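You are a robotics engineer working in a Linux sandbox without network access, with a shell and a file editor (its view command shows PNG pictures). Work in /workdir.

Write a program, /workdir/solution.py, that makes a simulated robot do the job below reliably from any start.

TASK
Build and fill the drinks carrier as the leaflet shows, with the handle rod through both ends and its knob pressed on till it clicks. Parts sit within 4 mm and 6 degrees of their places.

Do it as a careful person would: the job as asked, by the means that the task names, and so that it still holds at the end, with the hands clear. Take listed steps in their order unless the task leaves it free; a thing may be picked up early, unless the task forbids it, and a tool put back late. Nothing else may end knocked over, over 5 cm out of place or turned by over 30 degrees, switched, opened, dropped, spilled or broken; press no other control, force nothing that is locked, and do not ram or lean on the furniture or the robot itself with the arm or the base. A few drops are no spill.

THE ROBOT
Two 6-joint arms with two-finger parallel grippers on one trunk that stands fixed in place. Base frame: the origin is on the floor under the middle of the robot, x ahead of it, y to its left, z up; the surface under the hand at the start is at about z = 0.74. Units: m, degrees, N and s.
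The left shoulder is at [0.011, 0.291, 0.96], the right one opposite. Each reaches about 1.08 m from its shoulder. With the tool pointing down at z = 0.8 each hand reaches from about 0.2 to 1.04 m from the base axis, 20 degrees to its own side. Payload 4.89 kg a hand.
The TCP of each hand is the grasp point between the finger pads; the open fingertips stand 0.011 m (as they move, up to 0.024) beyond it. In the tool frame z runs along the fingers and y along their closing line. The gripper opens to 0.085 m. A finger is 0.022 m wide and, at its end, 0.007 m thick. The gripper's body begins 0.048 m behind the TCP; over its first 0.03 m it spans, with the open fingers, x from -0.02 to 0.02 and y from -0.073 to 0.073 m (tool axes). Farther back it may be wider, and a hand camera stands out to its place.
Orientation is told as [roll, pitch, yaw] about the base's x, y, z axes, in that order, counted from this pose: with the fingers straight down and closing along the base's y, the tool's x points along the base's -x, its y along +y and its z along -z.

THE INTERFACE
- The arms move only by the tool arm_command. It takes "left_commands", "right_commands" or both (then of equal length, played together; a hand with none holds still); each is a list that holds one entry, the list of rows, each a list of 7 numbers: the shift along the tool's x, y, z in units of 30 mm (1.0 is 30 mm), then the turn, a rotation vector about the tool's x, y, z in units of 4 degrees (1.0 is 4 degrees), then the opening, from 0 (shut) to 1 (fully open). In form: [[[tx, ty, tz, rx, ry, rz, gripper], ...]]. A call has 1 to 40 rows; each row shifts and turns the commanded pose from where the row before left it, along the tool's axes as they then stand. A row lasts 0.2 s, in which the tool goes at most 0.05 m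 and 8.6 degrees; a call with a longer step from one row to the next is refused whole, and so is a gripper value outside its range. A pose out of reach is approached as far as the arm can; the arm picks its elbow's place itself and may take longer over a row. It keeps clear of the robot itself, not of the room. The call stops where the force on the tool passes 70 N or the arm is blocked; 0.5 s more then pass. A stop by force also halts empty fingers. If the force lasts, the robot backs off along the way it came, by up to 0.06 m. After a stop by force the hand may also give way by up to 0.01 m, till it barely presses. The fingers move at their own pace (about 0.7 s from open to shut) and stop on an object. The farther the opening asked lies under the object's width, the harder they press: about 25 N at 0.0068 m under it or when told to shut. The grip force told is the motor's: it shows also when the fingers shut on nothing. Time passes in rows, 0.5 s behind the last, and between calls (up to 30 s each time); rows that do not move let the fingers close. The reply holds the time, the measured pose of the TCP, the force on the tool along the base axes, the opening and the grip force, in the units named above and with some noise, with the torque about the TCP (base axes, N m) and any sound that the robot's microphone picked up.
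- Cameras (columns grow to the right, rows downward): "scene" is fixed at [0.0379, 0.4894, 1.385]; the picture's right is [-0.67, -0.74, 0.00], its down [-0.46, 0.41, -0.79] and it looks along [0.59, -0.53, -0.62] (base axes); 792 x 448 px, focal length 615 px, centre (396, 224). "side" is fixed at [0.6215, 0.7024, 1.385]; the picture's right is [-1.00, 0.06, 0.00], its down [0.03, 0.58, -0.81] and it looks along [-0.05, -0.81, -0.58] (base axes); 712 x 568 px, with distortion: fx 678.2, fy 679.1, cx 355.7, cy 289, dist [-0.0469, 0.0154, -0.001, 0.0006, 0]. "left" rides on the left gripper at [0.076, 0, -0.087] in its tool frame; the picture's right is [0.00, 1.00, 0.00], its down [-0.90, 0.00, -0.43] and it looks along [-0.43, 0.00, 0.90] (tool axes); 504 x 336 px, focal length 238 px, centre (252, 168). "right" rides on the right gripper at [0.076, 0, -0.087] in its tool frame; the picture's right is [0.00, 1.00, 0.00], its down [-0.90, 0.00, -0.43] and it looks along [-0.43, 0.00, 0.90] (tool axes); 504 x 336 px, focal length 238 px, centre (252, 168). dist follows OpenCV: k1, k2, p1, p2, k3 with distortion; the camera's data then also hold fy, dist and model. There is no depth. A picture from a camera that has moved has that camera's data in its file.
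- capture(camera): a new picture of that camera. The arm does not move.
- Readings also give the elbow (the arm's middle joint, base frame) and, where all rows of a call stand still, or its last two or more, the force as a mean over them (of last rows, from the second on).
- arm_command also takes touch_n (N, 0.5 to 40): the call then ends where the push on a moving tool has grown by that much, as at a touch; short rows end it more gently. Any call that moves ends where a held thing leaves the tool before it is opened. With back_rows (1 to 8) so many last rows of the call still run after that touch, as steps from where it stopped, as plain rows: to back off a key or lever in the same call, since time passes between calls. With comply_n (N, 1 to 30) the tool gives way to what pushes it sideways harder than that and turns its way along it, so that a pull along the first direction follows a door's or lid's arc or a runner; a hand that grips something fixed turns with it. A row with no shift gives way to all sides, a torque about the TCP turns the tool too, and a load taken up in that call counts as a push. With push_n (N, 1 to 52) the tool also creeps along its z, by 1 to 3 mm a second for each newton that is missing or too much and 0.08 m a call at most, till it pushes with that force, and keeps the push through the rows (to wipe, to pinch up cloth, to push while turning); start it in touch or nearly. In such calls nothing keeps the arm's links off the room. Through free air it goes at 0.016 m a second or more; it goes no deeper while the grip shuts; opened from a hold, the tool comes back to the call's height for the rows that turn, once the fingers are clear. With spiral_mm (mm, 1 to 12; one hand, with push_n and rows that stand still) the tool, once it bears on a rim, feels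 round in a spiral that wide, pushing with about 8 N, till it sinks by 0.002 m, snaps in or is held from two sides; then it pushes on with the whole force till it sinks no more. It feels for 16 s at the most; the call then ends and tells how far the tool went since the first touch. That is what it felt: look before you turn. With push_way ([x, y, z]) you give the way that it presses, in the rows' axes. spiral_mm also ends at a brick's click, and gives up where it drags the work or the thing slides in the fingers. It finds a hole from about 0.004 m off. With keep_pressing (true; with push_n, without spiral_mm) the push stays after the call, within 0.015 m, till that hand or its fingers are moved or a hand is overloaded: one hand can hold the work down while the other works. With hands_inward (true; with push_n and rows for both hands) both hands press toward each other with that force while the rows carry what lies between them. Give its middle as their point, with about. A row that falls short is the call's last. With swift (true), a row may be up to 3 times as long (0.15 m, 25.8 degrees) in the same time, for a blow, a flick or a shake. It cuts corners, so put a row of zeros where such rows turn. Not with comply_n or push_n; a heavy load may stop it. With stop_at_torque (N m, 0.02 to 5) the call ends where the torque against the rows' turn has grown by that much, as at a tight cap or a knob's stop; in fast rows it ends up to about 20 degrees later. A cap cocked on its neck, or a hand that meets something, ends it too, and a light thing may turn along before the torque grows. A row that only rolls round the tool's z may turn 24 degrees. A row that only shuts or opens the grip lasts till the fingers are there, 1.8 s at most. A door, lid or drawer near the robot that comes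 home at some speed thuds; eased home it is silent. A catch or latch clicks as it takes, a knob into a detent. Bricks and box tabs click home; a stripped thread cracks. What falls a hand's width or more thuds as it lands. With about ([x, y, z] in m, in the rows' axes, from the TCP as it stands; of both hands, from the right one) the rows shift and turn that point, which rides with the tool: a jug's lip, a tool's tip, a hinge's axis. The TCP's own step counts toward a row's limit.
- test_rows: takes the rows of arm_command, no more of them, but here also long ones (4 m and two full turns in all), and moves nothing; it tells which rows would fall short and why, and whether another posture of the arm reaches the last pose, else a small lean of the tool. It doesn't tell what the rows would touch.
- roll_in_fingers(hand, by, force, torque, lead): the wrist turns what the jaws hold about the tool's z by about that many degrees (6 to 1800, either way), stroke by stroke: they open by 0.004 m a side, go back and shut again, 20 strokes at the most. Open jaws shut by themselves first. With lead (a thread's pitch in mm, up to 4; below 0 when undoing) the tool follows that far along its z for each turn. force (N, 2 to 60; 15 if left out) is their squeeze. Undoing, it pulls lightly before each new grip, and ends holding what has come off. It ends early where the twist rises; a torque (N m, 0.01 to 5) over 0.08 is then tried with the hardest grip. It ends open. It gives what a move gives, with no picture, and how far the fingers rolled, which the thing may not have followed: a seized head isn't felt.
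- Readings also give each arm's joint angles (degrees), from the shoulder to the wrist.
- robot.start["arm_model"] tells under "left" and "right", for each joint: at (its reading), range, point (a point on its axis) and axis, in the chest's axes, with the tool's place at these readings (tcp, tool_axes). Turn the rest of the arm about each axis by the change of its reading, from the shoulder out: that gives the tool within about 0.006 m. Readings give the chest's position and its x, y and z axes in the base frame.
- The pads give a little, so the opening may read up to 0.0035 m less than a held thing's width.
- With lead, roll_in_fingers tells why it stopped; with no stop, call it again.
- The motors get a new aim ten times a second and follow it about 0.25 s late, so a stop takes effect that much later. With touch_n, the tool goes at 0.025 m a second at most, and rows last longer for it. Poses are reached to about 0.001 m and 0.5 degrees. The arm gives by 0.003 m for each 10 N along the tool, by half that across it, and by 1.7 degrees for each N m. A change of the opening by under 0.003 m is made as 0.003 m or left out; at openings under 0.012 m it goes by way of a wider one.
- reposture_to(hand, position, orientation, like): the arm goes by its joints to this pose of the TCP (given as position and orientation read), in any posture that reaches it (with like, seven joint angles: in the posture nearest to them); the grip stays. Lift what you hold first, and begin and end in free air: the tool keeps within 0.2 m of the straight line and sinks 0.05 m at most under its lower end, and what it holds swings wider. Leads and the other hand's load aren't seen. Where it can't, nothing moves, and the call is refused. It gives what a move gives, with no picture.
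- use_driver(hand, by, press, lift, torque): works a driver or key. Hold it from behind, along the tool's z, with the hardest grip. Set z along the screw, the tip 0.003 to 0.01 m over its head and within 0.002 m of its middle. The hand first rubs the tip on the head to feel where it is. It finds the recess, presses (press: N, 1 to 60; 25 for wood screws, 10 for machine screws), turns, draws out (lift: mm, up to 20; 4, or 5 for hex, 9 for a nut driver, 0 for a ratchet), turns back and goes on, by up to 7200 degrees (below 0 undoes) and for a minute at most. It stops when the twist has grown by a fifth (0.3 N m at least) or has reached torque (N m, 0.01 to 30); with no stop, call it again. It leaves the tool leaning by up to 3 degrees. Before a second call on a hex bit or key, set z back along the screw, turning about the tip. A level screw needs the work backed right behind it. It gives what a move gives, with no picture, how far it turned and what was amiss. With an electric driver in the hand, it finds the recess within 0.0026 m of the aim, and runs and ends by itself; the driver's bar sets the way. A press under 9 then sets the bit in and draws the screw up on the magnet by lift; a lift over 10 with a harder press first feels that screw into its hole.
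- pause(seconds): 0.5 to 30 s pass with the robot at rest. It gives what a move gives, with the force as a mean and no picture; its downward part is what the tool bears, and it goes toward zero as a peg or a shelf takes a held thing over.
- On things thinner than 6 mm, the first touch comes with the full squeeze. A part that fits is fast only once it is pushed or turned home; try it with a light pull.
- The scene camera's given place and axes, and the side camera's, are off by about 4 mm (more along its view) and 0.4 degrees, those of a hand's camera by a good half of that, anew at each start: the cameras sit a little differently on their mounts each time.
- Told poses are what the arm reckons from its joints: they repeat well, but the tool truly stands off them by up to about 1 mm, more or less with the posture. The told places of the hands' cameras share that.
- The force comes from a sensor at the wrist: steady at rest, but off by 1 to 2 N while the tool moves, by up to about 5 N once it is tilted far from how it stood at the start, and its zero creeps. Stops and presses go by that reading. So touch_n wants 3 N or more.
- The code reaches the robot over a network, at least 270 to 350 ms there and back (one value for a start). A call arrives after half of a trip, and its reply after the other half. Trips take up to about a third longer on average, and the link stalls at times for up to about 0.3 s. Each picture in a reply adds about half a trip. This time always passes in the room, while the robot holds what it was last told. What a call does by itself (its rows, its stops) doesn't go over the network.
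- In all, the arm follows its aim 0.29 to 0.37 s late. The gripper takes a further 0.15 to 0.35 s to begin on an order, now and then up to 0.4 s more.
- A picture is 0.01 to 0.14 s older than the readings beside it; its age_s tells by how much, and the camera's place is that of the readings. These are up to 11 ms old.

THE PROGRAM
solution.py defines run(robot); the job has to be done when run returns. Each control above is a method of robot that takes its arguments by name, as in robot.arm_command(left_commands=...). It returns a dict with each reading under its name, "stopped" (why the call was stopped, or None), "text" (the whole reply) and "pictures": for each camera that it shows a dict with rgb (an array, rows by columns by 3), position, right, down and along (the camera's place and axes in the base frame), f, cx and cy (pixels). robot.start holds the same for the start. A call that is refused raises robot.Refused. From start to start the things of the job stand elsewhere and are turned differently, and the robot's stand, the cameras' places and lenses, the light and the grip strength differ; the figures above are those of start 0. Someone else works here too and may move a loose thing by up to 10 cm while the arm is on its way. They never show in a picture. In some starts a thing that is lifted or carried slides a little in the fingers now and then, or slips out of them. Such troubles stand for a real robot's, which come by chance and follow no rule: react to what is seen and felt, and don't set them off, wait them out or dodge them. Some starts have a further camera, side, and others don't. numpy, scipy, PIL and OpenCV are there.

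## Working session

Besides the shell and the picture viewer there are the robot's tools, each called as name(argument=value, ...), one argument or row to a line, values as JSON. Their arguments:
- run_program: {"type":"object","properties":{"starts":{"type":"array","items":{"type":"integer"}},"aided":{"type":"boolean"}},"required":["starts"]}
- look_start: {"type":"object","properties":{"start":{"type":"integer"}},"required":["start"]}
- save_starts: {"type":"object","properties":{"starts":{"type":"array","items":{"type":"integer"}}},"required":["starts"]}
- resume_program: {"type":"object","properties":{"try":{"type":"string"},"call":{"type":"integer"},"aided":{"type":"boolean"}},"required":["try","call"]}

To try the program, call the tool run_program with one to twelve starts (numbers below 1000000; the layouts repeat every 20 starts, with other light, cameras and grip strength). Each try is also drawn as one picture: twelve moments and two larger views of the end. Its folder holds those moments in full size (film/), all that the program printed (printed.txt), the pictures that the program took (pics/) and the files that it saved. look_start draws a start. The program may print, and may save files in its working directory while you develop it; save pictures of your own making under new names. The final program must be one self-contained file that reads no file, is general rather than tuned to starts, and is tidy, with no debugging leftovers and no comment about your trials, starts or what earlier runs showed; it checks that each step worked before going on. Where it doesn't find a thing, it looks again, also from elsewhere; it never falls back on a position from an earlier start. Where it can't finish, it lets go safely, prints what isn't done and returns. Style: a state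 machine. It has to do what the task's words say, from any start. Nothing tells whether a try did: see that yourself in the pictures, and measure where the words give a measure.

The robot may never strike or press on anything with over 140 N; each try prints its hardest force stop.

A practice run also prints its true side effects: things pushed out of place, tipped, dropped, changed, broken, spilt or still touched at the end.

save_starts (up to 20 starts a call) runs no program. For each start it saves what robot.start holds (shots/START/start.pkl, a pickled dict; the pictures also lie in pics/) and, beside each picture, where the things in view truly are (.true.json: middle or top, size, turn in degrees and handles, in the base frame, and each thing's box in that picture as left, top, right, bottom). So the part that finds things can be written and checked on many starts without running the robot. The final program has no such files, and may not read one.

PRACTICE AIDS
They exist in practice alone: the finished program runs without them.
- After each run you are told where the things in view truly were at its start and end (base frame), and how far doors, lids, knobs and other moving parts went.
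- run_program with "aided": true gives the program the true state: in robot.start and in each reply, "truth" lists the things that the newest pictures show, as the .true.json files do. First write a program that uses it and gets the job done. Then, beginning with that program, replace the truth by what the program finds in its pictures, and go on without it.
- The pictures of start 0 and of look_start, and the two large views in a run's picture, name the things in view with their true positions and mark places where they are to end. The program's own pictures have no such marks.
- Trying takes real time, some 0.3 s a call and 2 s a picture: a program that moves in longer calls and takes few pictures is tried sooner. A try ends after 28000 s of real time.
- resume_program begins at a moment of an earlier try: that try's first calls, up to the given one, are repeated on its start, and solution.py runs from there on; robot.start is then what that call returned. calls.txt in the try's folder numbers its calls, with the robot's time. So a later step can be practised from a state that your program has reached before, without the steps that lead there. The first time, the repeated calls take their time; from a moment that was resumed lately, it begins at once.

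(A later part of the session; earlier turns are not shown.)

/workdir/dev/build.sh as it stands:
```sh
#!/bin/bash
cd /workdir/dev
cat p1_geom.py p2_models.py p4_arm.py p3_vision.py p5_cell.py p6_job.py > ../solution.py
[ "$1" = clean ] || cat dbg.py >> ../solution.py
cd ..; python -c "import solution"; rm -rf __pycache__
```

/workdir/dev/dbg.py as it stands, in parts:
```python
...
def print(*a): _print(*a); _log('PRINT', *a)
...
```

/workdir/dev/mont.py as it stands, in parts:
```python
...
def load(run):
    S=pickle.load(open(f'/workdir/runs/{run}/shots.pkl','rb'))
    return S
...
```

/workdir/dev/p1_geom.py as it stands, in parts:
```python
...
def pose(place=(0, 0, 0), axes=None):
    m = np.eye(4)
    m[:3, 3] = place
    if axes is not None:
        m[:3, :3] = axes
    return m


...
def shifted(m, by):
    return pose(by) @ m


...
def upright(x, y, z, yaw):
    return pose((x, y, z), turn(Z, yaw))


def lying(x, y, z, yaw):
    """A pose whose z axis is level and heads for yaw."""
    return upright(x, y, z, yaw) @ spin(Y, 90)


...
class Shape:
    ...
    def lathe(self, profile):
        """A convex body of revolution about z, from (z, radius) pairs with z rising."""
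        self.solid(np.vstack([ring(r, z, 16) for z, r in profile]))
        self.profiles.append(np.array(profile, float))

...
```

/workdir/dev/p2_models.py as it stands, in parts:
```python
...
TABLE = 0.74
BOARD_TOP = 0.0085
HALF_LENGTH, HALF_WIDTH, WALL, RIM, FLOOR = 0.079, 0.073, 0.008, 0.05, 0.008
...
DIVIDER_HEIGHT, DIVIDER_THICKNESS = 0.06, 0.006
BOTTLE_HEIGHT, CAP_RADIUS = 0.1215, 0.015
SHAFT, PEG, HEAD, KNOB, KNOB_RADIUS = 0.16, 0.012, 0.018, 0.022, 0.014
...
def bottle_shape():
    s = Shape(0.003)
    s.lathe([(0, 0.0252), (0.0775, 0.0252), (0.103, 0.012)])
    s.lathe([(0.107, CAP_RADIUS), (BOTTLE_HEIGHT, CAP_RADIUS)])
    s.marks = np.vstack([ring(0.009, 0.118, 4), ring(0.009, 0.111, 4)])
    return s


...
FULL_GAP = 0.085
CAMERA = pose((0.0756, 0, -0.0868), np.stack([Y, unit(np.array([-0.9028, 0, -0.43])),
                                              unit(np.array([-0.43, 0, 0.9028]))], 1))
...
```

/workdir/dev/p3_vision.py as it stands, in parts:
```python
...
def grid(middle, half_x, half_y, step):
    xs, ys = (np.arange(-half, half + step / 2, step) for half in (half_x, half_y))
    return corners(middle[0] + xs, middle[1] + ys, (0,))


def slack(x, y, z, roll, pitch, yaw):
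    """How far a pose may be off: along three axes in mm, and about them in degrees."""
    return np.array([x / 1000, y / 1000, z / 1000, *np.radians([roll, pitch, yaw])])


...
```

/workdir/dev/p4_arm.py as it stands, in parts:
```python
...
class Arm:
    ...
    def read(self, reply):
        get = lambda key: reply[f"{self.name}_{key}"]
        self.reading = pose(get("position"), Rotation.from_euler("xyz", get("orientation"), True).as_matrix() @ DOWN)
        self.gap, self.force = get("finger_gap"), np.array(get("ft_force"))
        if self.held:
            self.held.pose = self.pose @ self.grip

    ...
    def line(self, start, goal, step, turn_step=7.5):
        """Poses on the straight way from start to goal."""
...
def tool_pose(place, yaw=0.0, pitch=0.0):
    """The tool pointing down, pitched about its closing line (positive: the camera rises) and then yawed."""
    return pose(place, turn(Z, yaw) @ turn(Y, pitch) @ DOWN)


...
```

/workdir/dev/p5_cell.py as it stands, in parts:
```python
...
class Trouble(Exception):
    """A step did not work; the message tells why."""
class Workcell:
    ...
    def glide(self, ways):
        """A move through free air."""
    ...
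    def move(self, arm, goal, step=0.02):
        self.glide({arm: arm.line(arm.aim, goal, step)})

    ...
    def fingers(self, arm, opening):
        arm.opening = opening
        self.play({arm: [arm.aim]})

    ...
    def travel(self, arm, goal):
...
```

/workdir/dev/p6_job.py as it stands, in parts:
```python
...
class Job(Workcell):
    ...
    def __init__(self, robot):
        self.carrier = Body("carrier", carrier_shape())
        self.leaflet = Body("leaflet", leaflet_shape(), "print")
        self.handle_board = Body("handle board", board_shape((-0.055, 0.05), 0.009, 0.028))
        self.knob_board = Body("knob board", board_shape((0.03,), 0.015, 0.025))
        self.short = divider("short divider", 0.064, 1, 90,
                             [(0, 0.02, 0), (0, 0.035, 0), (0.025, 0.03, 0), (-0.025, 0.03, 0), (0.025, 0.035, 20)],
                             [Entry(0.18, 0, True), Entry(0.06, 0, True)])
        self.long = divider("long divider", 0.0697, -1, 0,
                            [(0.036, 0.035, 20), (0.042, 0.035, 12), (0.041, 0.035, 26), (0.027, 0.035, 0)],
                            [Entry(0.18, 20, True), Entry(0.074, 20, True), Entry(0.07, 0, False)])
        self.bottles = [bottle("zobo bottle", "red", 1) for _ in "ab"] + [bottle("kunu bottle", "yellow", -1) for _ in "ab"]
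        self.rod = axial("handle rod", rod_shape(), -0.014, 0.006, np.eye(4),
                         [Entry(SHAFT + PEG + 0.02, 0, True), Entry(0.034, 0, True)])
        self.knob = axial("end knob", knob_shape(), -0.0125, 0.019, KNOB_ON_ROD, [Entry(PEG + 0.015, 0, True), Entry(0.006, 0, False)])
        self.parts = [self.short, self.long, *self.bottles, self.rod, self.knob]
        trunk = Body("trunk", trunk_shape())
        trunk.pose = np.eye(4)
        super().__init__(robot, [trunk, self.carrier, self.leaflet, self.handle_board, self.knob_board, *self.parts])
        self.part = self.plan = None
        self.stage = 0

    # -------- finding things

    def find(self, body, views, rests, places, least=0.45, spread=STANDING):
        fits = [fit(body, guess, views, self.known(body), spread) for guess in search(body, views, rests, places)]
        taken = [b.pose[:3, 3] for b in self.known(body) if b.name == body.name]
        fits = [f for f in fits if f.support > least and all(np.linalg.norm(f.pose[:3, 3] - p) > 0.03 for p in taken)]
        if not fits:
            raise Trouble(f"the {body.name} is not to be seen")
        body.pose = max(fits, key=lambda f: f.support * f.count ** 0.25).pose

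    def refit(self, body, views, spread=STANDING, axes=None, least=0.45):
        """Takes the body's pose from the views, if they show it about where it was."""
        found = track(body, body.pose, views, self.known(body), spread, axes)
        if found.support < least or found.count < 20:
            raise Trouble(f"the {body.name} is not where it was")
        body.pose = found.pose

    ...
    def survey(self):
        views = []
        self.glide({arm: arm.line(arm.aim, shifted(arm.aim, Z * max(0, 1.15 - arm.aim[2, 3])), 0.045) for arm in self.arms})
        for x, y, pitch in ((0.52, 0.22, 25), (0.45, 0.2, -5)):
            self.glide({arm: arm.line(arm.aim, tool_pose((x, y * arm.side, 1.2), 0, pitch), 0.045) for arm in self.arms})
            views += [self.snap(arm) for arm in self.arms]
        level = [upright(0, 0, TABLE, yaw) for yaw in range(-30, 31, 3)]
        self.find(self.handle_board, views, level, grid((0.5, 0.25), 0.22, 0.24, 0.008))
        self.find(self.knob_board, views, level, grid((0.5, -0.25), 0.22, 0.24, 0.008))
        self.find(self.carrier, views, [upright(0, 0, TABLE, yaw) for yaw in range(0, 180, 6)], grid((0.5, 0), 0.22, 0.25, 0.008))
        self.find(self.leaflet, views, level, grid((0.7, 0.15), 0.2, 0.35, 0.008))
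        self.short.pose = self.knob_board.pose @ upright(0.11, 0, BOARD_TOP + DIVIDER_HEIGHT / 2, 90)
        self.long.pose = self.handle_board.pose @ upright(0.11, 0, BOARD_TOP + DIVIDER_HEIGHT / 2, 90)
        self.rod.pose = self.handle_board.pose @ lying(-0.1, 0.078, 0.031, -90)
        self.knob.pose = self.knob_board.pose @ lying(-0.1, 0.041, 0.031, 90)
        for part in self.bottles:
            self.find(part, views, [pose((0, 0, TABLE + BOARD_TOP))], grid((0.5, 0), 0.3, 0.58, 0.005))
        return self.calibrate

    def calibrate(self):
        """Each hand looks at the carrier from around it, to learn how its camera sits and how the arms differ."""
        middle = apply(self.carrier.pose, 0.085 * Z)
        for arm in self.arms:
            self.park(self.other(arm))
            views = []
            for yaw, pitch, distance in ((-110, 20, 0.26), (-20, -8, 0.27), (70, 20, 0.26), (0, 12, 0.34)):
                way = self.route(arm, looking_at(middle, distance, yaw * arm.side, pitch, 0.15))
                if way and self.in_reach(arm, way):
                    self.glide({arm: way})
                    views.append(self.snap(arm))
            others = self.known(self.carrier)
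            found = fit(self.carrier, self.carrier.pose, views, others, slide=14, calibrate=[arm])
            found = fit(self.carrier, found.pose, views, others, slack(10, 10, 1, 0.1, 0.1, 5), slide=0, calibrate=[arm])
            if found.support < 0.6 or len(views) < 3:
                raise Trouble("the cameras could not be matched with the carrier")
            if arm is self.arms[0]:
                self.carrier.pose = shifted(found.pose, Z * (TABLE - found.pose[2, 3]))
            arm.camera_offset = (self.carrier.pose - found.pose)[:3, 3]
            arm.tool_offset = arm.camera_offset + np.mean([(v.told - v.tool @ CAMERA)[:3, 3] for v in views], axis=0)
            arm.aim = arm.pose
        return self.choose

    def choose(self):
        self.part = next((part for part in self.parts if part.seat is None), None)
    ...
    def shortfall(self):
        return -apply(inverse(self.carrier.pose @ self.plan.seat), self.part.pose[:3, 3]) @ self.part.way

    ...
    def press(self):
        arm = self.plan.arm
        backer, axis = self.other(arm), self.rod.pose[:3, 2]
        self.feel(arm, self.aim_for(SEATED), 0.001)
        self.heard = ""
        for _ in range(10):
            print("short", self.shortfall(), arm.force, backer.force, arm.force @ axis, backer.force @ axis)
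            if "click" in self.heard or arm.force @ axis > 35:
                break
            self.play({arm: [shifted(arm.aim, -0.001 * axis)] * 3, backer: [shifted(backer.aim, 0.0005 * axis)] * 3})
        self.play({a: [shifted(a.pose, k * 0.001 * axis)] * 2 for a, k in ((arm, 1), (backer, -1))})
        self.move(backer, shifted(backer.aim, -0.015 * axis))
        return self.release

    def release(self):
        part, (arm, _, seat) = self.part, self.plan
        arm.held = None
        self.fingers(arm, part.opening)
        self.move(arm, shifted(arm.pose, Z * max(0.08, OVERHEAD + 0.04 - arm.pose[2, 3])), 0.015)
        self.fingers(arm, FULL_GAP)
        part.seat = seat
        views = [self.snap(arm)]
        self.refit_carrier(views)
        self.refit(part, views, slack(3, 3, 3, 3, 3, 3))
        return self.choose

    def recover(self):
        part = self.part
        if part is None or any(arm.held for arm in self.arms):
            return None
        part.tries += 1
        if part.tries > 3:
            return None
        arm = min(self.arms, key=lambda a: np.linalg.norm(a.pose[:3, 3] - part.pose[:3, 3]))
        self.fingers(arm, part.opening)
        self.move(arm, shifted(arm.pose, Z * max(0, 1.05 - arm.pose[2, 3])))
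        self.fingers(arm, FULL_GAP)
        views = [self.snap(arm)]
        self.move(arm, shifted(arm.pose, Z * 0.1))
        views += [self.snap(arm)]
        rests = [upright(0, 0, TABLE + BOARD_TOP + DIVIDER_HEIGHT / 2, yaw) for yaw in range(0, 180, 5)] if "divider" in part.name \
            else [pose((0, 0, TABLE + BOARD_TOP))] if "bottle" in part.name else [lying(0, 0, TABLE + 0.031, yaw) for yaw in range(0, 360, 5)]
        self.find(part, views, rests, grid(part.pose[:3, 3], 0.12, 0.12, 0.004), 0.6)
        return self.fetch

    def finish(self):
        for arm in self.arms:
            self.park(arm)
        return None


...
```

```bash
cd /workdir/dev; python - <<'E'
def sub(f,a,b):
    s=open(f).read(); assert s.count(a)==1,(f,a,s.count(a)); open(f,'w').write(s.replace(a,b))
sub('p2_models.py','''    s.lathe([(0, 0.0252), (0.0775, 0.0252), (0.103, 0.012)])
    s.lathe([(0.107, CAP_RADIUS), (BOTTLE_HEIGHT, CAP_RADIUS)])
''','''    s.lathe([(0, 0.019), (0.006, BOTTLE_RADIUS), (0.073, BOTTLE_RADIUS), (0.1, 0.0119)])
    s.lathe([(0.1062, CAP_RADIUS), (0.1198, CAP_RADIUS), (BOTTLE_HEIGHT, 0.0134)])
''')
sub('p2_models.py','BOTTLE_HEIGHT, CAP_RADIUS = 0.1215, 0.015','BOTTLE_HEIGHT, BOTTLE_RADIUS, CAP_RADIUS = 0.1215, 0.026, 0.0146')
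sub('p2_models.py','BOARD_TOP = 0.0085','BOARD_TOP = 0.009')
sub('p6_job.py','''        self.glide({arm: arm.line(arm.aim, shifted(arm.aim, Z * max(0, 1.15 - arm.aim[2, 3])), 0.045) for arm in self.arms})
        for x, y, pitch in ((0.52, 0.22, 25), (0.45, 0.2, -5)):
            self.glide({arm: arm.line(arm.aim, tool_pose((x, y * arm.side, 1.2), 0, pitch), 0.045) for arm in self.arms})
''','''        for x, y, pitch in ((0.52, 0.22, 25), (0.45, 0.2, -5)):
            for arm in self.arms:
                arm.opening = FULL_GAP
                self.travel(arm, tool_pose((x, y * arm.side, 1.2), 0, pitch))
''')
s=open('p6_job.py').read()
a=s.index('        self.short.pose = self.knob_board'); b=s.index('    def calibrate(self)')
s=s[:a]+'''        homes = {self.short: self.knob_board.pose @ upright(0.11, 0, BOARD_TOP + DIVIDER_HEIGHT / 2, 90),
                 self.long: self.handle_board.pose @ upright(0.11, 0, BOARD_TOP + DIVIDER_HEIGHT / 2, 90),
                 self.rod: self.handle_board.pose @ lying(-0.1, 0.078, 0.031, -90),
                 self.knob: self.knob_board.pose @ lying(-0.1, 0.041, 0.031, 90)}
        for part in self.parts:
            part.pose = homes.get(part) if part.seat is None else self.carrier.pose @ part.seat
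        for part in self.bottles:
            if part.seat is None:
                self.find(part, views, [pose((0, 0, TABLE + BOARD_TOP))], grid((0.5, 0), 0.3, 0.58, 0.005))
        return self.choose if self.part else self.calibrate

'''+s[b:]
a=s.index('            arm.camera_offset = (self.carrier.pose'); b=s.index('            arm.aim = arm.pose\n        return self.choose')
s=s[:a]+'''            offset = (self.carrier.pose - found.pose)[:3, 3]
            if np.linalg.norm(offset) > 0.005:
                raise Trouble("the two hands see the carrier in different places")
            arm.camera_offset += offset
            arm.tool_offset += offset + np.mean([(v.told - v.tool @ CAMERA)[:3, 3] for v in views], axis=0)
'''+s[b:]
a=s.index('    def recover(self):'); b=s.index('    def finish(self)')
s=s[:a]+'''    def recover(self):
        self.troubles += 1
        if self.troubles > 2 or any(arm.held for arm in self.arms):
            return None
        for arm in self.arms:
            if arm.pose[2, 3] < 1:
                self.fingers(arm, max(arm.gap, self.part.opening if self.part else 0))
                self.move(arm, shifted(arm.pose, Z * (1 - arm.pose[2, 3])))
        return self.survey

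'''+s[b:]
s=s.replace("        self.stage = 0\n\n    # -------- finding","        self.stage = self.troubles = 0\n\n    # -------- finding")
s=s.replace('''        for _ in range(10):
            print("short", self.shortfall(), arm.force, backer.force, arm.force @ axis, backer.force @ axis)
            if "click" in self.heard or''','''        for _ in range(16):
            if "snap" in self.heard or''')
s=s.replace("self.refit(part, views, slack(3, 3, 3, 3, 3, 3))","self.refit(part, views, slack(2, 2, 1, 1, 1, 2))")
open('p6_job.py','w').write(s)
E
./build.sh; rm -f /workdir/log.txt; cat > ev.sh <<'E'
#!/bin/bash
# ev.sh RUNPREFIX: troubles and end of each try
for d in $(ls -d /workdir/runs/$1_* | sort -V); do echo "== $(basename $d) $(tail -1 $d/calls.txt)"; grep -h "PRINT\|heard\|noroute\|TEST\|left the tool" $d/log.txt | cut -c1-${2:-150}; done
E
chmod +x ev.sh
```

```text
(no output)
```

run_program(
  starts=[0,2,4,5,7,9,10,11],
  aided=true,
)

```text
start 0: the program crashed; ended at 775 s after 356 calls; force stops 0; side effects: none; picture: runs/011_start0/film.png
truly, at the start (base frame, m): drinks carrier middle [0.595, -0.074, 0.824], turned 175.0 degrees; short divider middle [0.713, -0.336, 0.779], turned -90.0 degrees; long divider middle [0.7, 0.152, 0.779], turned -93.0 degrees; zobo bottle middle [0.601, 0.235, 0.81], turned 38.0 degrees; zobo bottle middle [0.577, 0.108, 0.81], turned -137.0 degrees; kunu bottle middle [0.585, -0.315, 0.81], turned 76.0 degrees; kunu bottle middle [0.56, -0.424, 0.81], turned 57.0 degrees; handle rod middle [0.489, 0.163, 0.771], turned -3.0 degrees; end knob middle [0.501, -0.306, 0.771], turned 0.0 degrees; knob board middle [0.603, -0.336, 0.753], turned -90.0 degrees; handle board middle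 [0.591, 0.157, 0.754], turned -93.0 degrees
truly, at the end (base frame, m): drinks carrier middle [0.596, -0.075, 0.824], turned 175.0 degrees; short divider middle [0.596, -0.074, 0.778], turned -96.0 degrees; long divider middle [0.596, -0.075, 0.778], turned 175.0 degrees; zobo bottle middle [0.635, -0.043, 0.809], turned -2.0 degrees; zobo bottle middle [0.555, -0.107, 0.809], turned -169.0 degrees; kunu bottle middle [0.63, -0.112, 0.809], turned 101.0 degrees; kunu bottle middle [0.561, -0.038, 0.809], turned 80.0 degrees; handle rod middle [0.592, -0.075, 0.889], turned 85.0 degrees; end knob middle [0.686, -0.083, 0.889], turned 85.0 degrees; carrier leaflet middle [0.913, 0.097, 0.873], turned -75.0 degrees; handle board middle [0.591, 0.157, 0.754], turned -93.0 degrees; knob board middle [0.603, -0.336, 0.753], turned -90.0 degrees
the zobo bottle slipped out of the fingers
the left arm cannot get away
Traceback (most recent call last):
  File "solution.py", line 1393, in run
    _run(r)
    ~~~~^^^
  File "solution.py", line 1287, in run
    state = state()
  File "solution.py", line 1350, in g
    r = f(self, *a, **k); return r
  File "solution.py", line 1272, in recover
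    self.fingers(arm, max(arm.gap, self.part.opening if self.part else 0))
    ~~~~~~~~~~~~^^^^^^^^^^^^^^^^^^^^^^^^^^^^^^^^^^^^^^^^^^^^^^^^^^^^^^^^^^
  File "solution.py", line 836, in fingers
    self.play({arm: [arm.aim]})
    ~~~~~~~~~^^^^^^^^^^^^^^^^^^
  File "solution.py", line 793, in play
    reply = self.robot.arm_command(**{f"{a.name}_commands": [a.rows(way)] for a, way in piece.items()}, **options)
  File "solution.py", line 1317, in call
    reply = f(**k); _D['calls'] += 1; _D['t'] = reply.get('time', _D['t']); s.seen(reply)
Refused: 1.0011764705882351 is not a number from 0 to 1

start 2: the program crashed; ended at 549 s after 252 calls; force stops 0; side effects: none; picture: runs/011_start2/film.png
truly, at the start (base frame, m): drinks carrier middle [0.405, -0.042, 0.824], turned -107.0 degrees; short divider middle [0.481, -0.285, 0.779], turned -86.0 degrees; long divider middle [0.483, 0.223, 0.779], turned -87.0 degrees; zobo bottle middle [0.337, 0.274, 0.81], turned 60.0 degrees; zobo bottle middle [0.4, 0.169, 0.81], turned 49.0 degrees; kunu bottle middle [0.336, -0.256, 0.81], turned -171.0 degrees; kunu bottle middle [0.347, -0.372, 0.81], turned -154.0 degrees; handle rod middle [0.272, 0.212, 0.771], turned 3.0 degrees; end knob middle [0.267, -0.271, 0.771], turned 4.0 degrees; carrier leaflet middle [0.688, 0.182, 0.873], turned -85.0 degrees; handle board middle [0.373, 0.217, 0.754], turned -87.0 degrees; knob board middle [0.371, -0.293, 0.753], turned -86.0 degrees
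truly, at the end (base frame, m): drinks carrier middle [0.405, -0.046, 0.824], turned -107.0 degrees; short divider middle [0.405, -0.046, 0.778], turned 163.0 degrees; long divider middle [0.405, -0.046, 0.778], turned 72.0 degrees; zobo bottle middle [0.425, -0.093, 0.809], turned -57.0 degrees; zobo bottle middle [0.382, -0.001, 0.809], turned -57.0 degrees; kunu bottle middle [0.448, -0.021, 0.809], turned -98.0 degrees; kunu bottle middle [0.361, -0.07, 0.809], turned -81.0 degrees; handle rod middle [0.272, 0.212, 0.771], turned 3.0 degrees; end knob middle [0.267, -0.271, 0.771], turned 4.0 degrees; handle board middle [0.373, 0.217, 0.754], turned -87.0 degrees; carrier leaflet middle [0.688, 0.182, 0.873], turned -85.0 degrees; knob board middle [0.371, -0.293, 0.753], turned -86.0 degrees
there is no clear way for the right arm
Traceback (most recent call last):
  File "solution.py", line 1393, in run
    _run(r)
    ~~~~^^^
  File "solution.py", line 1287, in run
    state = state()
  File "solution.py", line 1350, in g
    r = f(self, *a, **k); return r
  File "solution.py", line 1272, in recover
    self.fingers(arm, max(arm.gap, self.part.opening if self.part else 0))
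    ~~~~~~~~~~~~^^^^^^^^^^^^^^^^^^^^^^^^^^^^^^^^^^^^^^^^^^^^^^^^^^^^^^^^^^
  File "solution.py", line 836, in fingers
    self.play({arm: [arm.aim]})
    ~~~~~~~~~^^^^^^^^^^^^^^^^^^
  File "solution.py", line 793, in play
    reply = self.robot.arm_command(**{f"{a.name}_commands": [a.rows(way)] for a, way in piece.items()}, **options)
  File "solution.py", line 1317, in call
    reply = f(**k); _D['calls'] += 1; _D['t'] = reply.get('time', _D['t']); s.seen(reply)
Refused: 1.0023529411764704 is not a number from 0 to 1

start 4: the program ran to its end; ended at 199 s after 81 calls; force stops 0; side effects: tote cross is still touched; picture: runs/011_start4/film.png
truly, at the start (base frame, m): drinks carrier middle [0.569, 0.092, 0.824], turned 22.0 degrees; short divider middle [0.635, -0.133, 0.779], turned -87.0 degrees; long divider middle [0.649, 0.361, 0.779], turned -91.0 degrees; zobo bottle middle [0.568, 0.432, 0.81], turned 50.0 degrees; zobo bottle middle [0.548, 0.315, 0.81], turned -91.0 degrees; kunu bottle middle [0.487, -0.108, 0.81], turned -110.0 degrees; kunu bottle middle [0.571, -0.206, 0.81], turned -67.0 degrees; handle rod middle [0.438, 0.367, 0.771], turned -1.0 degrees; end knob middle [0.422, -0.114, 0.771], turned 3.0 degrees; knob board middle [0.525, -0.139, 0.753], turned -87.0 degrees; carrier leaflet middle [0.85, 0.287, 0.873], turned -92.0 degrees; handle board middle [0.539, 0.364, 0.754], turned -91.0 degrees
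truly, at the end (base frame, m): drinks carrier middle [0.569, 0.092, 0.824], turned 22.0 degrees; short divider middle [0.64, -0.12, 0.779], turned -87.0 degrees; long divider middle [0.649, 0.361, 0.779], turned -91.0 degrees; zobo bottle middle [0.568, 0.432, 0.81], turned 50.0 degrees; zobo bottle middle [0.548, 0.315, 0.81], turned -91.0 degrees; kunu bottle middle [0.487, -0.108, 0.81], turned -110.0 degrees; kunu bottle middle [0.571, -0.206, 0.81], turned -67.0 degrees; handle rod middle [0.438, 0.367, 0.771], turned -1.0 degrees; end knob middle [0.422, -0.114, 0.771], turned 3.0 degrees; knob board middle [0.525, -0.139, 0.753], turned -87.0 degrees
the short divider slipped out of the fingers
the fingers met something at the short divider
the fingers met something at the short divider

start 5: the program crashed; ended at 526 s after 241 calls; force stops 0; side effects: none; picture: runs/011_start5/film.png
truly, at the start (base frame, m): drinks carrier middle [0.445, -0.085, 0.824], turned -175.0 degrees; short divider middle [0.569, -0.318, 0.779], turned -96.0 degrees; long divider middle [0.525, 0.25, 0.779], turned -80.0 degrees; zobo bottle middle [0.396, 0.285, 0.81], turned 26.0 degrees; zobo bottle middle [0.47, 0.194, 0.81], turned 119.0 degrees; kunu bottle middle [0.451, -0.267, 0.81], turned 132.0 degrees; kunu bottle middle [0.415, -0.351, 0.81], turned 74.0 degrees; handle rod middle [0.316, 0.214, 0.771], turned 10.0 degrees; end knob middle [0.361, -0.264, 0.771], turned -6.0 degrees; carrier leaflet middle [0.744, 0.158, 0.873], turned -88.0 degrees; handle board middle [0.416, 0.231, 0.754], turned -80.0 degrees; knob board middle [0.459, -0.305, 0.753], turned -96.0 degrees
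truly, at the end (base frame, m): drinks carrier middle [0.445, -0.086, 0.824], turned -175.0 degrees; short divider middle [0.445, -0.087, 0.778], turned -85.0 degrees; long divider middle [0.445, -0.086, 0.778], turned -175.0 degrees; zobo bottle middle [0.411, -0.122, 0.809], turned 0.0 degrees; zobo bottle middle [0.48, -0.05, 0.809], turned 94.0 degrees; kunu bottle middle [0.404, -0.056, 0.809], turned 168.0 degrees; kunu bottle middle [0.485, -0.116, 0.809], turned 110.0 degrees; handle rod middle [0.316, 0.214, 0.771], turned 10.0 degrees; end knob middle [0.361, -0.264, 0.771], turned -6.0 degrees; knob board middle [0.459, -0.305, 0.753], turned -96.0 degrees; handle board middle [0.416, 0.231, 0.754], turned -80.0 degrees; carrier leaflet middle [0.744, 0.158, 0.873], turned -88.0 degrees
there is no clear way for the right arm
Traceback (most recent call last):
  File "solution.py", line 1393, in run
    _run(r)
    ~~~~^^^
  File "solution.py", line 1287, in run
    state = state()
  File "solution.py", line 1350, in g
    r = f(self, *a, **k); return r
  File "solution.py", line 1272, in recover
    self.fingers(arm, max(arm.gap, self.part.opening if self.part else 0))
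    ~~~~~~~~~~~~^^^^^^^^^^^^^^^^^^^^^^^^^^^^^^^^^^^^^^^^^^^^^^^^^^^^^^^^^^
  File "solution.py", line 836, in fingers
    self.play({arm: [arm.aim]})
    ~~~~~~~~~^^^^^^^^^^^^^^^^^^
  File "solution.py", line 793, in play
    reply = self.robot.arm_command(**{f"{a.name}_commands": [a.rows(way)] for a, way in piece.items()}, **options)
  File "solution.py", line 1317, in call
    reply = f(**k); _D['calls'] += 1; _D['t'] = reply.get('time', _D['t']); s.seen(reply)
Refused: 1.0011764705882351 is not a number from 0 to 1

start 7: the program crashed; ended at 487 s after 225 calls; force stops 0; side effects: none; picture: runs/011_start7/film.png
truly, at the start (base frame, m): drinks carrier middle [0.48, 0.031, 0.824], turned -144.0 degrees; short divider middle [0.579, -0.246, 0.779], turned -96.0 degrees; long divider middle [0.583, 0.283, 0.779], turned -87.0 degrees; zobo bottle middle [0.514, 0.35, 0.81], turned -9.0 degrees; zobo bottle middle [0.52, 0.237, 0.81], turned 114.0 degrees; kunu bottle middle [0.447, -0.196, 0.81], turned -153.0 degrees; kunu bottle middle [0.492, -0.32, 0.81], turned -120.0 degrees; handle rod middle [0.373, 0.272, 0.771], turned 3.0 degrees; end knob middle [0.371, -0.195, 0.771], turned -5.0 degrees; handle board middle [0.474, 0.276, 0.754], turned -87.0 degrees; carrier leaflet middle [0.789, 0.252, 0.873], turned -103.0 degrees; knob board middle [0.47, -0.235, 0.753], turned -96.0 degrees
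truly, at the end (base frame, m): drinks carrier middle [0.482, 0.033, 0.824], turned -144.0 degrees; short divider middle [0.482, 0.033, 0.778], turned 126.0 degrees; long divider middle [0.482, 0.033, 0.778], turned -144.0 degrees; zobo bottle middle [0.493, 0.082, 0.809], turned -3.0 degrees; zobo bottle middle [0.47, -0.018, 0.809], turned 123.0 degrees; kunu bottle middle [0.532, 0.028, 0.809], turned -116.0 degrees; kunu bottle middle [0.492, -0.322, 0.81], turned -116.0 degrees; handle rod middle [0.373, 0.272, 0.771], turned 3.0 degrees; end knob middle [0.371, -0.195, 0.771], turned -5.0 degrees; knob board middle [0.47, -0.235, 0.753], turned -96.0 degrees; carrier leaflet middle [0.789, 0.252, 0.873], turned -103.0 degrees; handle board middle [0.474, 0.276, 0.754], turned -87.0 degrees
the kunu bottle slipped out of the fingers
Traceback (most recent call last):
  File "solution.py", line 1393, in run
    _run(r)
    ~~~~^^^
  File "solution.py", line 1287, in run
    state = state()
  File "solution.py", line 1350, in g
    r = f(self, *a, **k); return r
  File "solution.py", line 1272, in recover
    self.fingers(arm, max(arm.gap, self.part.opening if self.part else 0))
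    ~~~~~~~~~~~~^^^^^^^^^^^^^^^^^^^^^^^^^^^^^^^^^^^^^^^^^^^^^^^^^^^^^^^^^^
  File "solution.py", line 836, in fingers
    self.play({arm: [arm.aim]})
    ~~~~~~~~~^^^^^^^^^^^^^^^^^^
  File "solution.py", line 793, in play
    reply = self.robot.arm_command(**{f"{a.name}_commands": [a.rows(way)] for a, way in piece.items()}, **options)
  File "solution.py", line 1317, in call
    reply = f(**k); _D['calls'] += 1; _D['t'] = reply.get('time', _D['t']); s.seen(reply)
Refused: 1.0035294117647058 is not a number from 0 to 1

start 9: the program crashed; ended at 164 s after 66 calls; force stops 0; side effects: none; picture: runs/011_start9/film.png
truly, at the start (base frame, m): drinks carrier middle [0.53, -0.094, 0.824], turned 179.0 degrees; short divider middle [0.61, -0.334, 0.779], turned -84.0 degrees; long divider middle [0.565, 0.163, 0.779], turned -87.0 degrees; zobo bottle middle [0.497, 0.219, 0.81], turned 164.0 degrees; zobo bottle middle [0.483, 0.126, 0.81], turned 80.0 degrees; kunu bottle middle [0.506, -0.296, 0.81], turned -84.0 degrees; kunu bottle middle [0.52, -0.428, 0.81], turned 119.0 degrees; handle rod middle [0.354, 0.152, 0.771], turned 3.0 degrees; end knob middle [0.396, -0.325, 0.771], turned 6.0 degrees; carrier leaflet middle [0.841, 0.106, 0.873], turned -102.0 degrees; handle board middle [0.455, 0.157, 0.754], turned -87.0 degrees; knob board middle [0.5, -0.345, 0.753], turned -84.0 degrees
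truly, at the end (base frame, m): drinks carrier middle [0.53, -0.094, 0.824], turned 179.0 degrees; short divider middle [0.531, -0.093, 0.778], turned -91.0 degrees; long divider middle [0.565, 0.163, 0.779], turned -87.0 degrees; zobo bottle middle [0.497, 0.219, 0.81], turned 164.0 degrees; zobo bottle middle [0.483, 0.126, 0.81], turned 80.0 degrees; kunu bottle middle [0.506, -0.296, 0.81], turned -84.0 degrees; kunu bottle middle [0.52, -0.428, 0.81], turned 119.0 degrees; handle rod middle [0.354, 0.152, 0.771], turned 3.0 degrees; end knob middle [0.396, -0.325, 0.771], turned 6.0 degrees; handle board middle [0.455, 0.157, 0.754], turned -87.0 degrees; carrier leaflet middle [0.841, 0.106, 0.873], turned -102.0 degrees; knob board middle [0.5, -0.345, 0.753], turned -84.0 degrees
there is no clear way for the left arm
Traceback (most recent call last):
  File "solution.py", line 1393, in run
    _run(r)
    ~~~~^^^
  File "solution.py", line 1287, in run
    state = state()
  File "solution.py", line 1350, in g
    r = f(self, *a, **k); return r
  File "solution.py", line 1272, in recover
    self.fingers(arm, max(arm.gap, self.part.opening if self.part else 0))
    ~~~~~~~~~~~~^^^^^^^^^^^^^^^^^^^^^^^^^^^^^^^^^^^^^^^^^^^^^^^^^^^^^^^^^^
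  File "solution.py", line 836, in fingers
    self.play({arm: [arm.aim]})
    ~~~~~~~~~^^^^^^^^^^^^^^^^^^
  File "solution.py", line 793, in play
    reply = self.robot.arm_command(**{f"{a.name}_commands": [a.rows(way)] for a, way in piece.items()}, **options)
  File "solution.py", line 1317, in call
    reply = f(**k); _D['calls'] += 1; _D['t'] = reply.get('time', _D['t']); s.seen(reply)
Refused: 1.0011764705882351 is not a number from 0 to 1

start 10: the program ran to its end; ended at 189 s after 77 calls; force stops 0; side effects: tote long is still touched; picture: runs/011_start10/film.png
truly, at the start (base frame, m): drinks carrier middle [0.555, 0.014, 0.824], turned -51.0 degrees; short divider middle [0.682, -0.241, 0.779], turned -91.0 degrees; long divider middle [0.653, 0.266, 0.779], turned -87.0 degrees; zobo bottle middle [0.538, 0.329, 0.81], turned -165.0 degrees; zobo bottle middle [0.507, 0.23, 0.81], turned 121.0 degrees; kunu bottle middle [0.57, -0.212, 0.81], turned -105.0 degrees; kunu bottle middle [0.538, -0.332, 0.81], turned -153.0 degrees; handle rod middle [0.443, 0.254, 0.771], turned 3.0 degrees; end knob middle [0.47, -0.208, 0.771], turned 0.0 degrees; knob board middle [0.572, -0.24, 0.753], turned -91.0 degrees; handle board middle [0.544, 0.259, 0.754], turned -87.0 degrees; carrier leaflet middle [0.866, 0.167, 0.873], turned -81.0 degrees
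truly, at the end (base frame, m): drinks carrier middle [0.553, 0.012, 0.824], turned -51.0 degrees; short divider middle [0.554, 0.012, 0.778], turned -141.0 degrees; long divider middle [0.653, 0.266, 0.819], turned -87.0 degrees; zobo bottle middle [0.538, 0.329, 0.81], turned -165.0 degrees; zobo bottle middle [0.507, 0.23, 0.81], turned 121.0 degrees; kunu bottle middle [0.57, -0.212, 0.81], turned -105.0 degrees; kunu bottle middle [0.538, -0.332, 0.81], turned -153.0 degrees; handle rod middle [0.443, 0.254, 0.771], turned 3.0 degrees; end knob middle [0.47, -0.208, 0.771], turned 0.0 degrees; handle board middle [0.544, 0.259, 0.754], turned -87.0 degrees; carrier leaflet middle [0.866, 0.167, 0.873], turned -81.0 degrees
there is no clear way for the left arm

start 11: the program crashed; ended at 96 s after 38 calls; force stops 0; side effects: none; picture: runs/011_start11/film.png
truly, at the start (base frame, m): drinks carrier middle [0.523, 0.123, 0.824], turned 39.0 degrees; short divider middle [0.595, -0.14, 0.779], turned -90.0 degrees; long divider middle [0.591, 0.36, 0.779], turned -91.0 degrees; zobo bottle middle [0.481, 0.446, 0.81], turned -34.0 degrees; zobo bottle middle [0.439, 0.335, 0.81], turned 79.0 degrees; kunu bottle middle [0.509, -0.131, 0.81], turned 76.0 degrees; kunu bottle middle [0.454, -0.217, 0.81], turned 27.0 degrees; handle rod middle [0.38, 0.366, 0.771], turned -1.0 degrees; end knob middle [0.383, -0.11, 0.771], turned 0.0 degrees; handle board middle [0.481, 0.362, 0.754], turned -91.0 degrees; knob board middle [0.485, -0.14, 0.753], turned -90.0 degrees; carrier leaflet middle [0.792, 0.282, 0.873], turned -92.0 degrees
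truly, at the end (base frame, m): drinks carrier middle [0.523, 0.123, 0.824], turned 39.0 degrees; short divider middle [0.595, -0.14, 0.779], turned -90.0 degrees; long divider middle [0.591, 0.36, 0.779], turned -91.0 degrees; zobo bottle middle [0.481, 0.446, 0.81], turned -34.0 degrees; zobo bottle middle [0.439, 0.335, 0.81], turned 79.0 degrees; kunu bottle middle [0.509, -0.131, 0.81], turned 76.0 degrees; kunu bottle middle [0.454, -0.217, 0.81], turned 27.0 degrees; handle rod middle [0.38, 0.366, 0.771], turned -1.0 degrees; end knob middle [0.383, -0.11, 0.771], turned 0.0 degrees; knob board middle [0.485, -0.14, 0.753], turned -90.0 degrees
there is no clear way for the left arm
Traceback (most recent call last):
  File "solution.py", line 1393, in run
    _run(r)
    ~~~~^^^
  File "solution.py", line 1287, in run
    state = state()
  File "solution.py", line 1350, in g
    r = f(self, *a, **k); return r
  File "solution.py", line 1272, in recover
    self.fingers(arm, max(arm.gap, self.part.opening if self.part else 0))
    ~~~~~~~~~~~~^^^^^^^^^^^^^^^^^^^^^^^^^^^^^^^^^^^^^^^^^^^^^^^^^^^^^^^^^^
  File "solution.py", line 836, in fingers
    self.play({arm: [arm.aim]})
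    ~~~~~~~~~^^^^^^^^^^^^^^^^^^
  File "solution.py", line 793, in play
    reply = self.robot.arm_command(**{f"{a.name}_commands": [a.rows(way)] for a, way in piece.items()}, **options)
  File "solution.py", line 1317, in call
    reply = f(**k); _D['calls'] += 1; _D['t'] = reply.get('time', _D['t']); s.seen(reply)
Refused: 1.0035294117647058 is not a number from 0 to 1
```

```bash
cd /workdir/dev; ./ev.sh 011 420; grep -B6 -A3 "left the tool" ../runs/011_start{0,4,7}/log.txt | cut -c1-190 | sed 's/..runs.011_//'
```

```text
== 011_start0 355 774.7 s arm_command
[9 29s]   noroute left [[(60, 60, 12)], [(60, 60, 0), (60, 60, -15), (60, 60, -31), (60, 60, -48), (60, -1000, -66)], [(60, 60, -66), (60, 60, -66), (60, 60, -66)]]
[110 257s]   move left {} F [0.0, 0.5, -0.8] gap 0.0 stopped in row 7 (left hand): the held thing left the tool
[110 257s] PRINT the zobo bottle slipped out of the fingers
[347 762s]   move left {} F [-16.6, 3.2, 3.3] gap 0.0 heard: snap
[353 770s]   noroute left [[(60, 36, 27), (32, 60, 27), (18, 60, 27), (9, 60, 27)], [(52, 60, 22), (60, 60, 17), (60, 60, 10), (60, 60, 2), (60, 60, -6), (60, 60, -15), (60, 60, -26), (60, 60, -35)], [(60, 60, -35)]]
[353 770s] PRINT the left arm cannot get away
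== 011_start2 251 548.0 s arm_command
[250 540s]   noroute right [[(60, 60, 40), (60, 60, 40), (60, 60, 40)], [(60, 60, 7), (60, 60, -24), (47, 60, -56), (-11, 60, -88), (-35, 60, -119), (-76, 60, -150)], [(-77, 60, -150), (-50, 60, -150), (-26, 60, -150)]]
[251 548s]   noroute right [[(60, 60, 40), (60, 60, 40), (60, 60, 40)], [(60, 60, 7), (60, 60, -24), (60, 60, -56), (60, 60, -88), (43, 60, -119), (13, 60, -150)], [(6, 60, -150), (-6, 60, -150), (-7, 60, -150)]]
[251 548s] PRINT there is no clear way for the right arm
== 011_start4 81 198.6 s arm_command
[45 106s]   move right {} F [0.1, -0.2, -0.1] gap 0.0 stopped in row 5 (right hand): the held thing left the tool
[45 106s] PRINT the short divider slipped out of the fingers
[63 152s] PRINT the fingers met something at the short divider
[81 199s] PRINT the fingers met something at the short divider
== 011_start5 240 524.5 s arm_command
[240 524s]   noroute right [[(60, 60, 3), (60, 60, 3), (60, 60, 3)], [(60, 60, -26), (60, 60, -56), (60, 60, -85), (60, 60, -113), (39, 60, -141)], [(24, 60, -141), (3, 60, -141), (19, 60, -141)]]
[240 524s]   noroute right [[(60, 60, 3), (60, 60, 3), (60, 60, 3)], [(60, 60, -26), (60, 60, -56), (60, 60, -85), (60, 60, -113), (39, 60, -141)], [(24, 60, -141), (3, 60, -141), (19, 60, -141)]]
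[240 524s] PRINT there is no clear way for the right arm
== 011_start7 224 486.3 s arm_command
[224 486s]   move right {} F [0.1, -0.2, 0.0] gap 0.0 stopped in row 7 (right hand): the held thing left the tool
[224 486s] PRINT the kunu bottle slipped out of the fingers
== 011_start9 65 162.9 s arm_command
[9 29s]   noroute left [[(60, 60, 12)], [(60, 60, 0), (60, 60, -13), (60, 60, -28), (60, 60, -44), (60, 60, -61)], [(60, 60, -61), (60, 60, -61), (60, 60, -61)]]
[64 157s]   noroute left [[(60, 60, -66), (60, 60, -66), (60, 60, -66)], [(60, 60, -67)], [(60, 60, -67), (60, 60, -67), (60, 43, -67), (60, 0, -67)]]
[65 163s]   noroute left [[(60, 60, -66), (60, 60, -66), (60, 60, -66)], [(60, 60, -67)], [(60, 60, -67), (60, 60, -67), (60, 43, -67), (60, 0, -67)]]
[65 163s] PRINT there is no clear way for the left arm
== 011_start10 77 189.1 s arm_command
[77 189s]   noroute left [[(60, 60, -79), (60, 60, -79), (60, 60, -79), (60, 60, -79)], [(60, 60, -54), (60, 60, -28), (60, 60, -3), (60, 60, 21), (60, 60, 47), (60, 60, 72), (60, 60, 98), (60, 60, 124), (60, 60, 150), (60, -1000, 176)], [(60, -1000, 176), (60, -1000, 176)]]
[77 189s]   noroute left [[(60, 60, -79), (60, 60, -79), (60, 60, -79), (60, 60, -79)], [(60, 60, -54), (60, 60, -28), (60, 60, -3), (60, 60, 21), (60, 60, 47), (60, 60, 72), (60, 60, 98), (60, 60, 124), (60, 60, 150), (60, -1000, 176)], [(60, -1000, 176), (60, -1000, 176)]]
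[77 189s] PRINT there is no clear way for the left arm
== 011_start11 37 94.4 s capture
[37 94s]   noroute left [[(60, 60, -53), (60, 60, -53), (60, 60, -53)], [(60, 60, -53)], [(60, 60, -53), (60, 60, -53), (60, 38, -53), (60, 0, -53)]]
[37 94s]   noroute left [[(60, 60, -53), (60, 60, -53), (60, 60, -53)], [(60, 60, -53)], [(60, 60, -53), (60, 60, -53), (60, 38, -53), (60, 0, -53)]]
[37 94s] PRINT there is no clear way for the left arm
.start0/log.txt-[102 236s] FETCH zobo bottle  cpu 22
.start0/log.txt-[102 236s]   plan left grasp [  0.    0.  124.5] [  0.  -0.   0. -30.] room 60.0 seat [-37. -34.   8.]
.start0/log.txt-[104 243s]   fit#18 zobo bottle 1v 0.79/125 moved [ 2.1 -5.7  0. ] [ 0. -0.  0.] err [ 0.6 -0.1 -0.2] tilt 0.0/0
.start0/log.txt-[104 243s]   plan left grasp [  0.    0.  124.5] [  0.  -0.   0. -30.] room 60.0 seat [-37. -34.   8.]
.start0/log.txt-[106 247s]   fit#19 zobo bottle 2v 0.79/250 moved [ 0.  -0.1 -0. ] [ 0. -0. -0.] err [ 0.6 -0.2 -0.2] tilt 0.1/0
.start0/log.txt-[110 257s]       truth zobo bottle [0.574, 0.101, 0.81] yaw -134.0 tilt 0
.start0/log.txt:[110 257s]   move left {} F [0.0, 0.5, -0.8] gap 0.0 stopped in row 7 (left hand): the held thing left the tool
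.start0/log.txt-[110 257s] PRINT the zobo bottle slipped out of the fingers
.start0/log.txt-[110 257s] RECOVER zobo bottle  cpu 23
.start0/log.txt-[114 264s] SURVEY zobo bottle  cpu 23
--
.start4/log.txt-[36 87s]   fit#0 short divider 1v 0.92/200 moved [-0.7 -1.8  0.5] [ 0.   0.1 -0.3] err [0.4 1.2 0.6] tilt 0.1/0
.start4/log.txt-[36 87s]   plan right grasp [ 0.  0. 20.] [-0.1  0.1  0.  92.6] room 14.8 seat [ 0.  0. 38.]
.start4/log.txt-[38 92s]   fit#1 short divider 2v 0.86/395 moved [-1.7  0.4 -0. ] [-0.   0.   0.1] err [ 0.1 -0.6  0.6] tilt 0.1/0
.start4/log.txt-[44 104s]       truth short divider [0.635, -0.133, 0.819] yaw -87.0 tilt 0
.start4/log.txt-[44 104s] CARRY short divider  cpu 13
.start4/log.txt-[45 106s]       truth short divider [0.64, -0.12, 0.779] yaw -87.0 tilt 13
.start4/log.txt:[45 106s]   move right {} F [0.1, -0.2, -0.1] gap 0.0 stopped in row 5 (right hand): the held thing left the tool
.start4/log.txt-[45 106s] PRINT the short divider slipped out of the fingers
.start4/log.txt-[45 106s] RECOVER short divider  cpu 13
.start4/log.txt-[47 109s] SURVEY short divider  cpu 13
--
.start7/log.txt-[214 466s] FETCH kunu bottle  cpu 35
.start7/log.txt-[214 466s]   plan right grasp [  0.    0.  124.5] [ 0. -0.  0.  0.] room 60.0 seat [-37.  34.   8.]
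.start7/log.txt-[216 470s]   fit#46 kunu bottle 1v 0.90/125 moved [-2.7 -3.9  0. ] [-0.  0. -0.] err [ 0.4 -1.2 -0.2] tilt 0.0/0
.start7/log.txt-[216 470s]   plan right grasp [  0.    0.  124.5] [ 0. -0.  0.  0.] room 60.0 seat [-37.  34.   8.]
.start7/log.txt-[218 473s]   fit#47 kunu bottle 2v 0.89/250 moved [ 0.  -0.1  0.1] [-0. -0.  0.] err [ 0.4 -1.3 -0.1] tilt 0.0/0
.start7/log.txt-[224 486s]       truth kunu bottle [0.492, -0.322, 0.81] yaw -116.0 tilt 0
.start7/log.txt:[224 486s]   move right {} F [0.1, -0.2, 0.0] gap 0.0 stopped in row 7 (right hand): the held thing left the tool
.start7/log.txt-[224 486s] PRINT the kunu bottle slipped out of the fingers
.start7/log.txt-[224 486s] RECOVER kunu bottle  cpu 35
```

```bash
cd /workdir/dev; python - <<'E'
import pickle,numpy as np
np.set_printoptions(precision=2,suppress=True)
for s in range(20):
    st=pickle.load(open(f'/workdir/shots/{s}/start.pkl','rb')); p=st['pictures']
    print(s,np.array(p['scene']['position']),np.array(p['side']['position']) if 'side' in p else '-', np.array(st['chest position']),np.array(st['left_position']),np.array(st['right_position']))
import cv2
ims=[cv2.imread(f'/workdir/shots/{s}/pics/000_scene.png') for s in (2,5,9,13)]
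ims=[cv2.resize(i,(640,380)) for i in ims]
cv2.imwrite('/workdir/tmp/a.jpg',np.vstack([np.hstack(ims[:2]),np.hstack(ims[2:])]))
E
```

```text
0 [0.04 0.49 1.39] [0.62 0.7  1.39] [-0.   -0.    0.96] [0.55 0.09 1.11] [ 0.61 -0.41  1.02]
1 [0.7  0.7  1.59] [0.18 1.3  1.21] [ 0.   -0.    0.96] [0.51 0.24 1.08] [ 0.63 -0.2   1.07]
2 [ 0.23 -0.59  1.67] [0.05 0.76 1.25] [-0.   -0.    0.96] [0.55 0.1  1.02] [ 0.59 -0.31  1.08]
3 [ 0.17 -0.4   1.68] [0.02 0.96 2.27] [-0.    0.    0.96] [0.53 0.18 1.03] [ 0.66 -0.29  1.08]
4 [0.17 0.74 1.45] [-0.13  1.28  1.88] [ 0.   -0.    0.96] [0.64 0.35 1.1 ] [ 0.55 -0.1   1.04]
5 [ 0.05 -0.66  1.47] [0.21 0.67 1.47] [ 0.   -0.    0.96] [0.57 0.22 1.02] [ 0.51 -0.24  1.12]
6 [0.03 0.65 1.4 ] [0.62 0.79 1.4 ] [0.   0.   0.96] [0.64 0.28 1.08] [ 0.63 -0.23  1.1 ]
7 [-0.05  1.08  2.17] [ 0.29 -0.54  1.67] [-0.    0.    0.96] [0.54 0.29 1.08] [ 0.6  -0.21  1.1 ]
8 [0.07 1.01 1.59] [0.77 0.72 1.41] [0.   0.   0.96] [0.52 0.22 1.08] [ 0.65 -0.32  1.06]
9 [0.02 0.81 2.29] [0.38 0.8  1.19] [ 0.   -0.    0.96] [0.6  0.11 1.04] [ 0.62 -0.48  1.03]
10 [ 0.84 -0.44  1.66] [0.19 0.12 1.77] [0.   0.   0.96] [0.58 0.25 1.09] [ 0.57 -0.28  1.04]
11 [-0.    0.76  1.37] [-0.35  1.26  1.81] [0.   0.   0.96] [0.51 0.38 1.04] [ 0.54 -0.14  1.06]
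12 [0.11 0.76 1.42] [-0.2   1.32  1.83] [-0.    0.    0.96] [0.54 0.39 1.03] [ 0.56 -0.06  1.07]
13 [0.28 0.78 1.48] [0.08 1.36 1.91] [-0.    0.    0.96] [0.59 0.26 1.05] [ 0.61 -0.22  1.02]
14 [0.05 0.76 1.4 ] [-0.29  1.32  1.77] [0.   0.   0.96] [0.54 0.35 1.04] [ 0.61 -0.11  1.02]
15 [0.16 0.75 1.46] [0.46 1.43 1.88] [ 0.   -0.    0.96] [0.62 0.23 1.02] [ 0.54 -0.15  1.07]
16 [-0.08  0.99  1.57] [0.29 1.47 1.77] [ 0.   -0.    0.96] [0.56 0.25 1.09] [ 0.6  -0.22  1.05]
17 [0.23 0.76 1.53] [ 0.75 -0.53  1.58] [-0.   -0.    0.96] [0.66 0.44 1.1 ] [ 0.53 -0.18  1.1 ]
18 [0.35 0.68 1.46] [-0.16  1.    1.28] [ 0.   -0.    0.96] [0.59 0.17 1.04] [ 0.59 -0.5   1.06]
19 [ 0.02 -0.37  1.68] [1.02 0.62 1.4 ] [-0.   -0.    0.96] [0.54 0.15 1.03] [ 0.52 -0.41  1.12]
```

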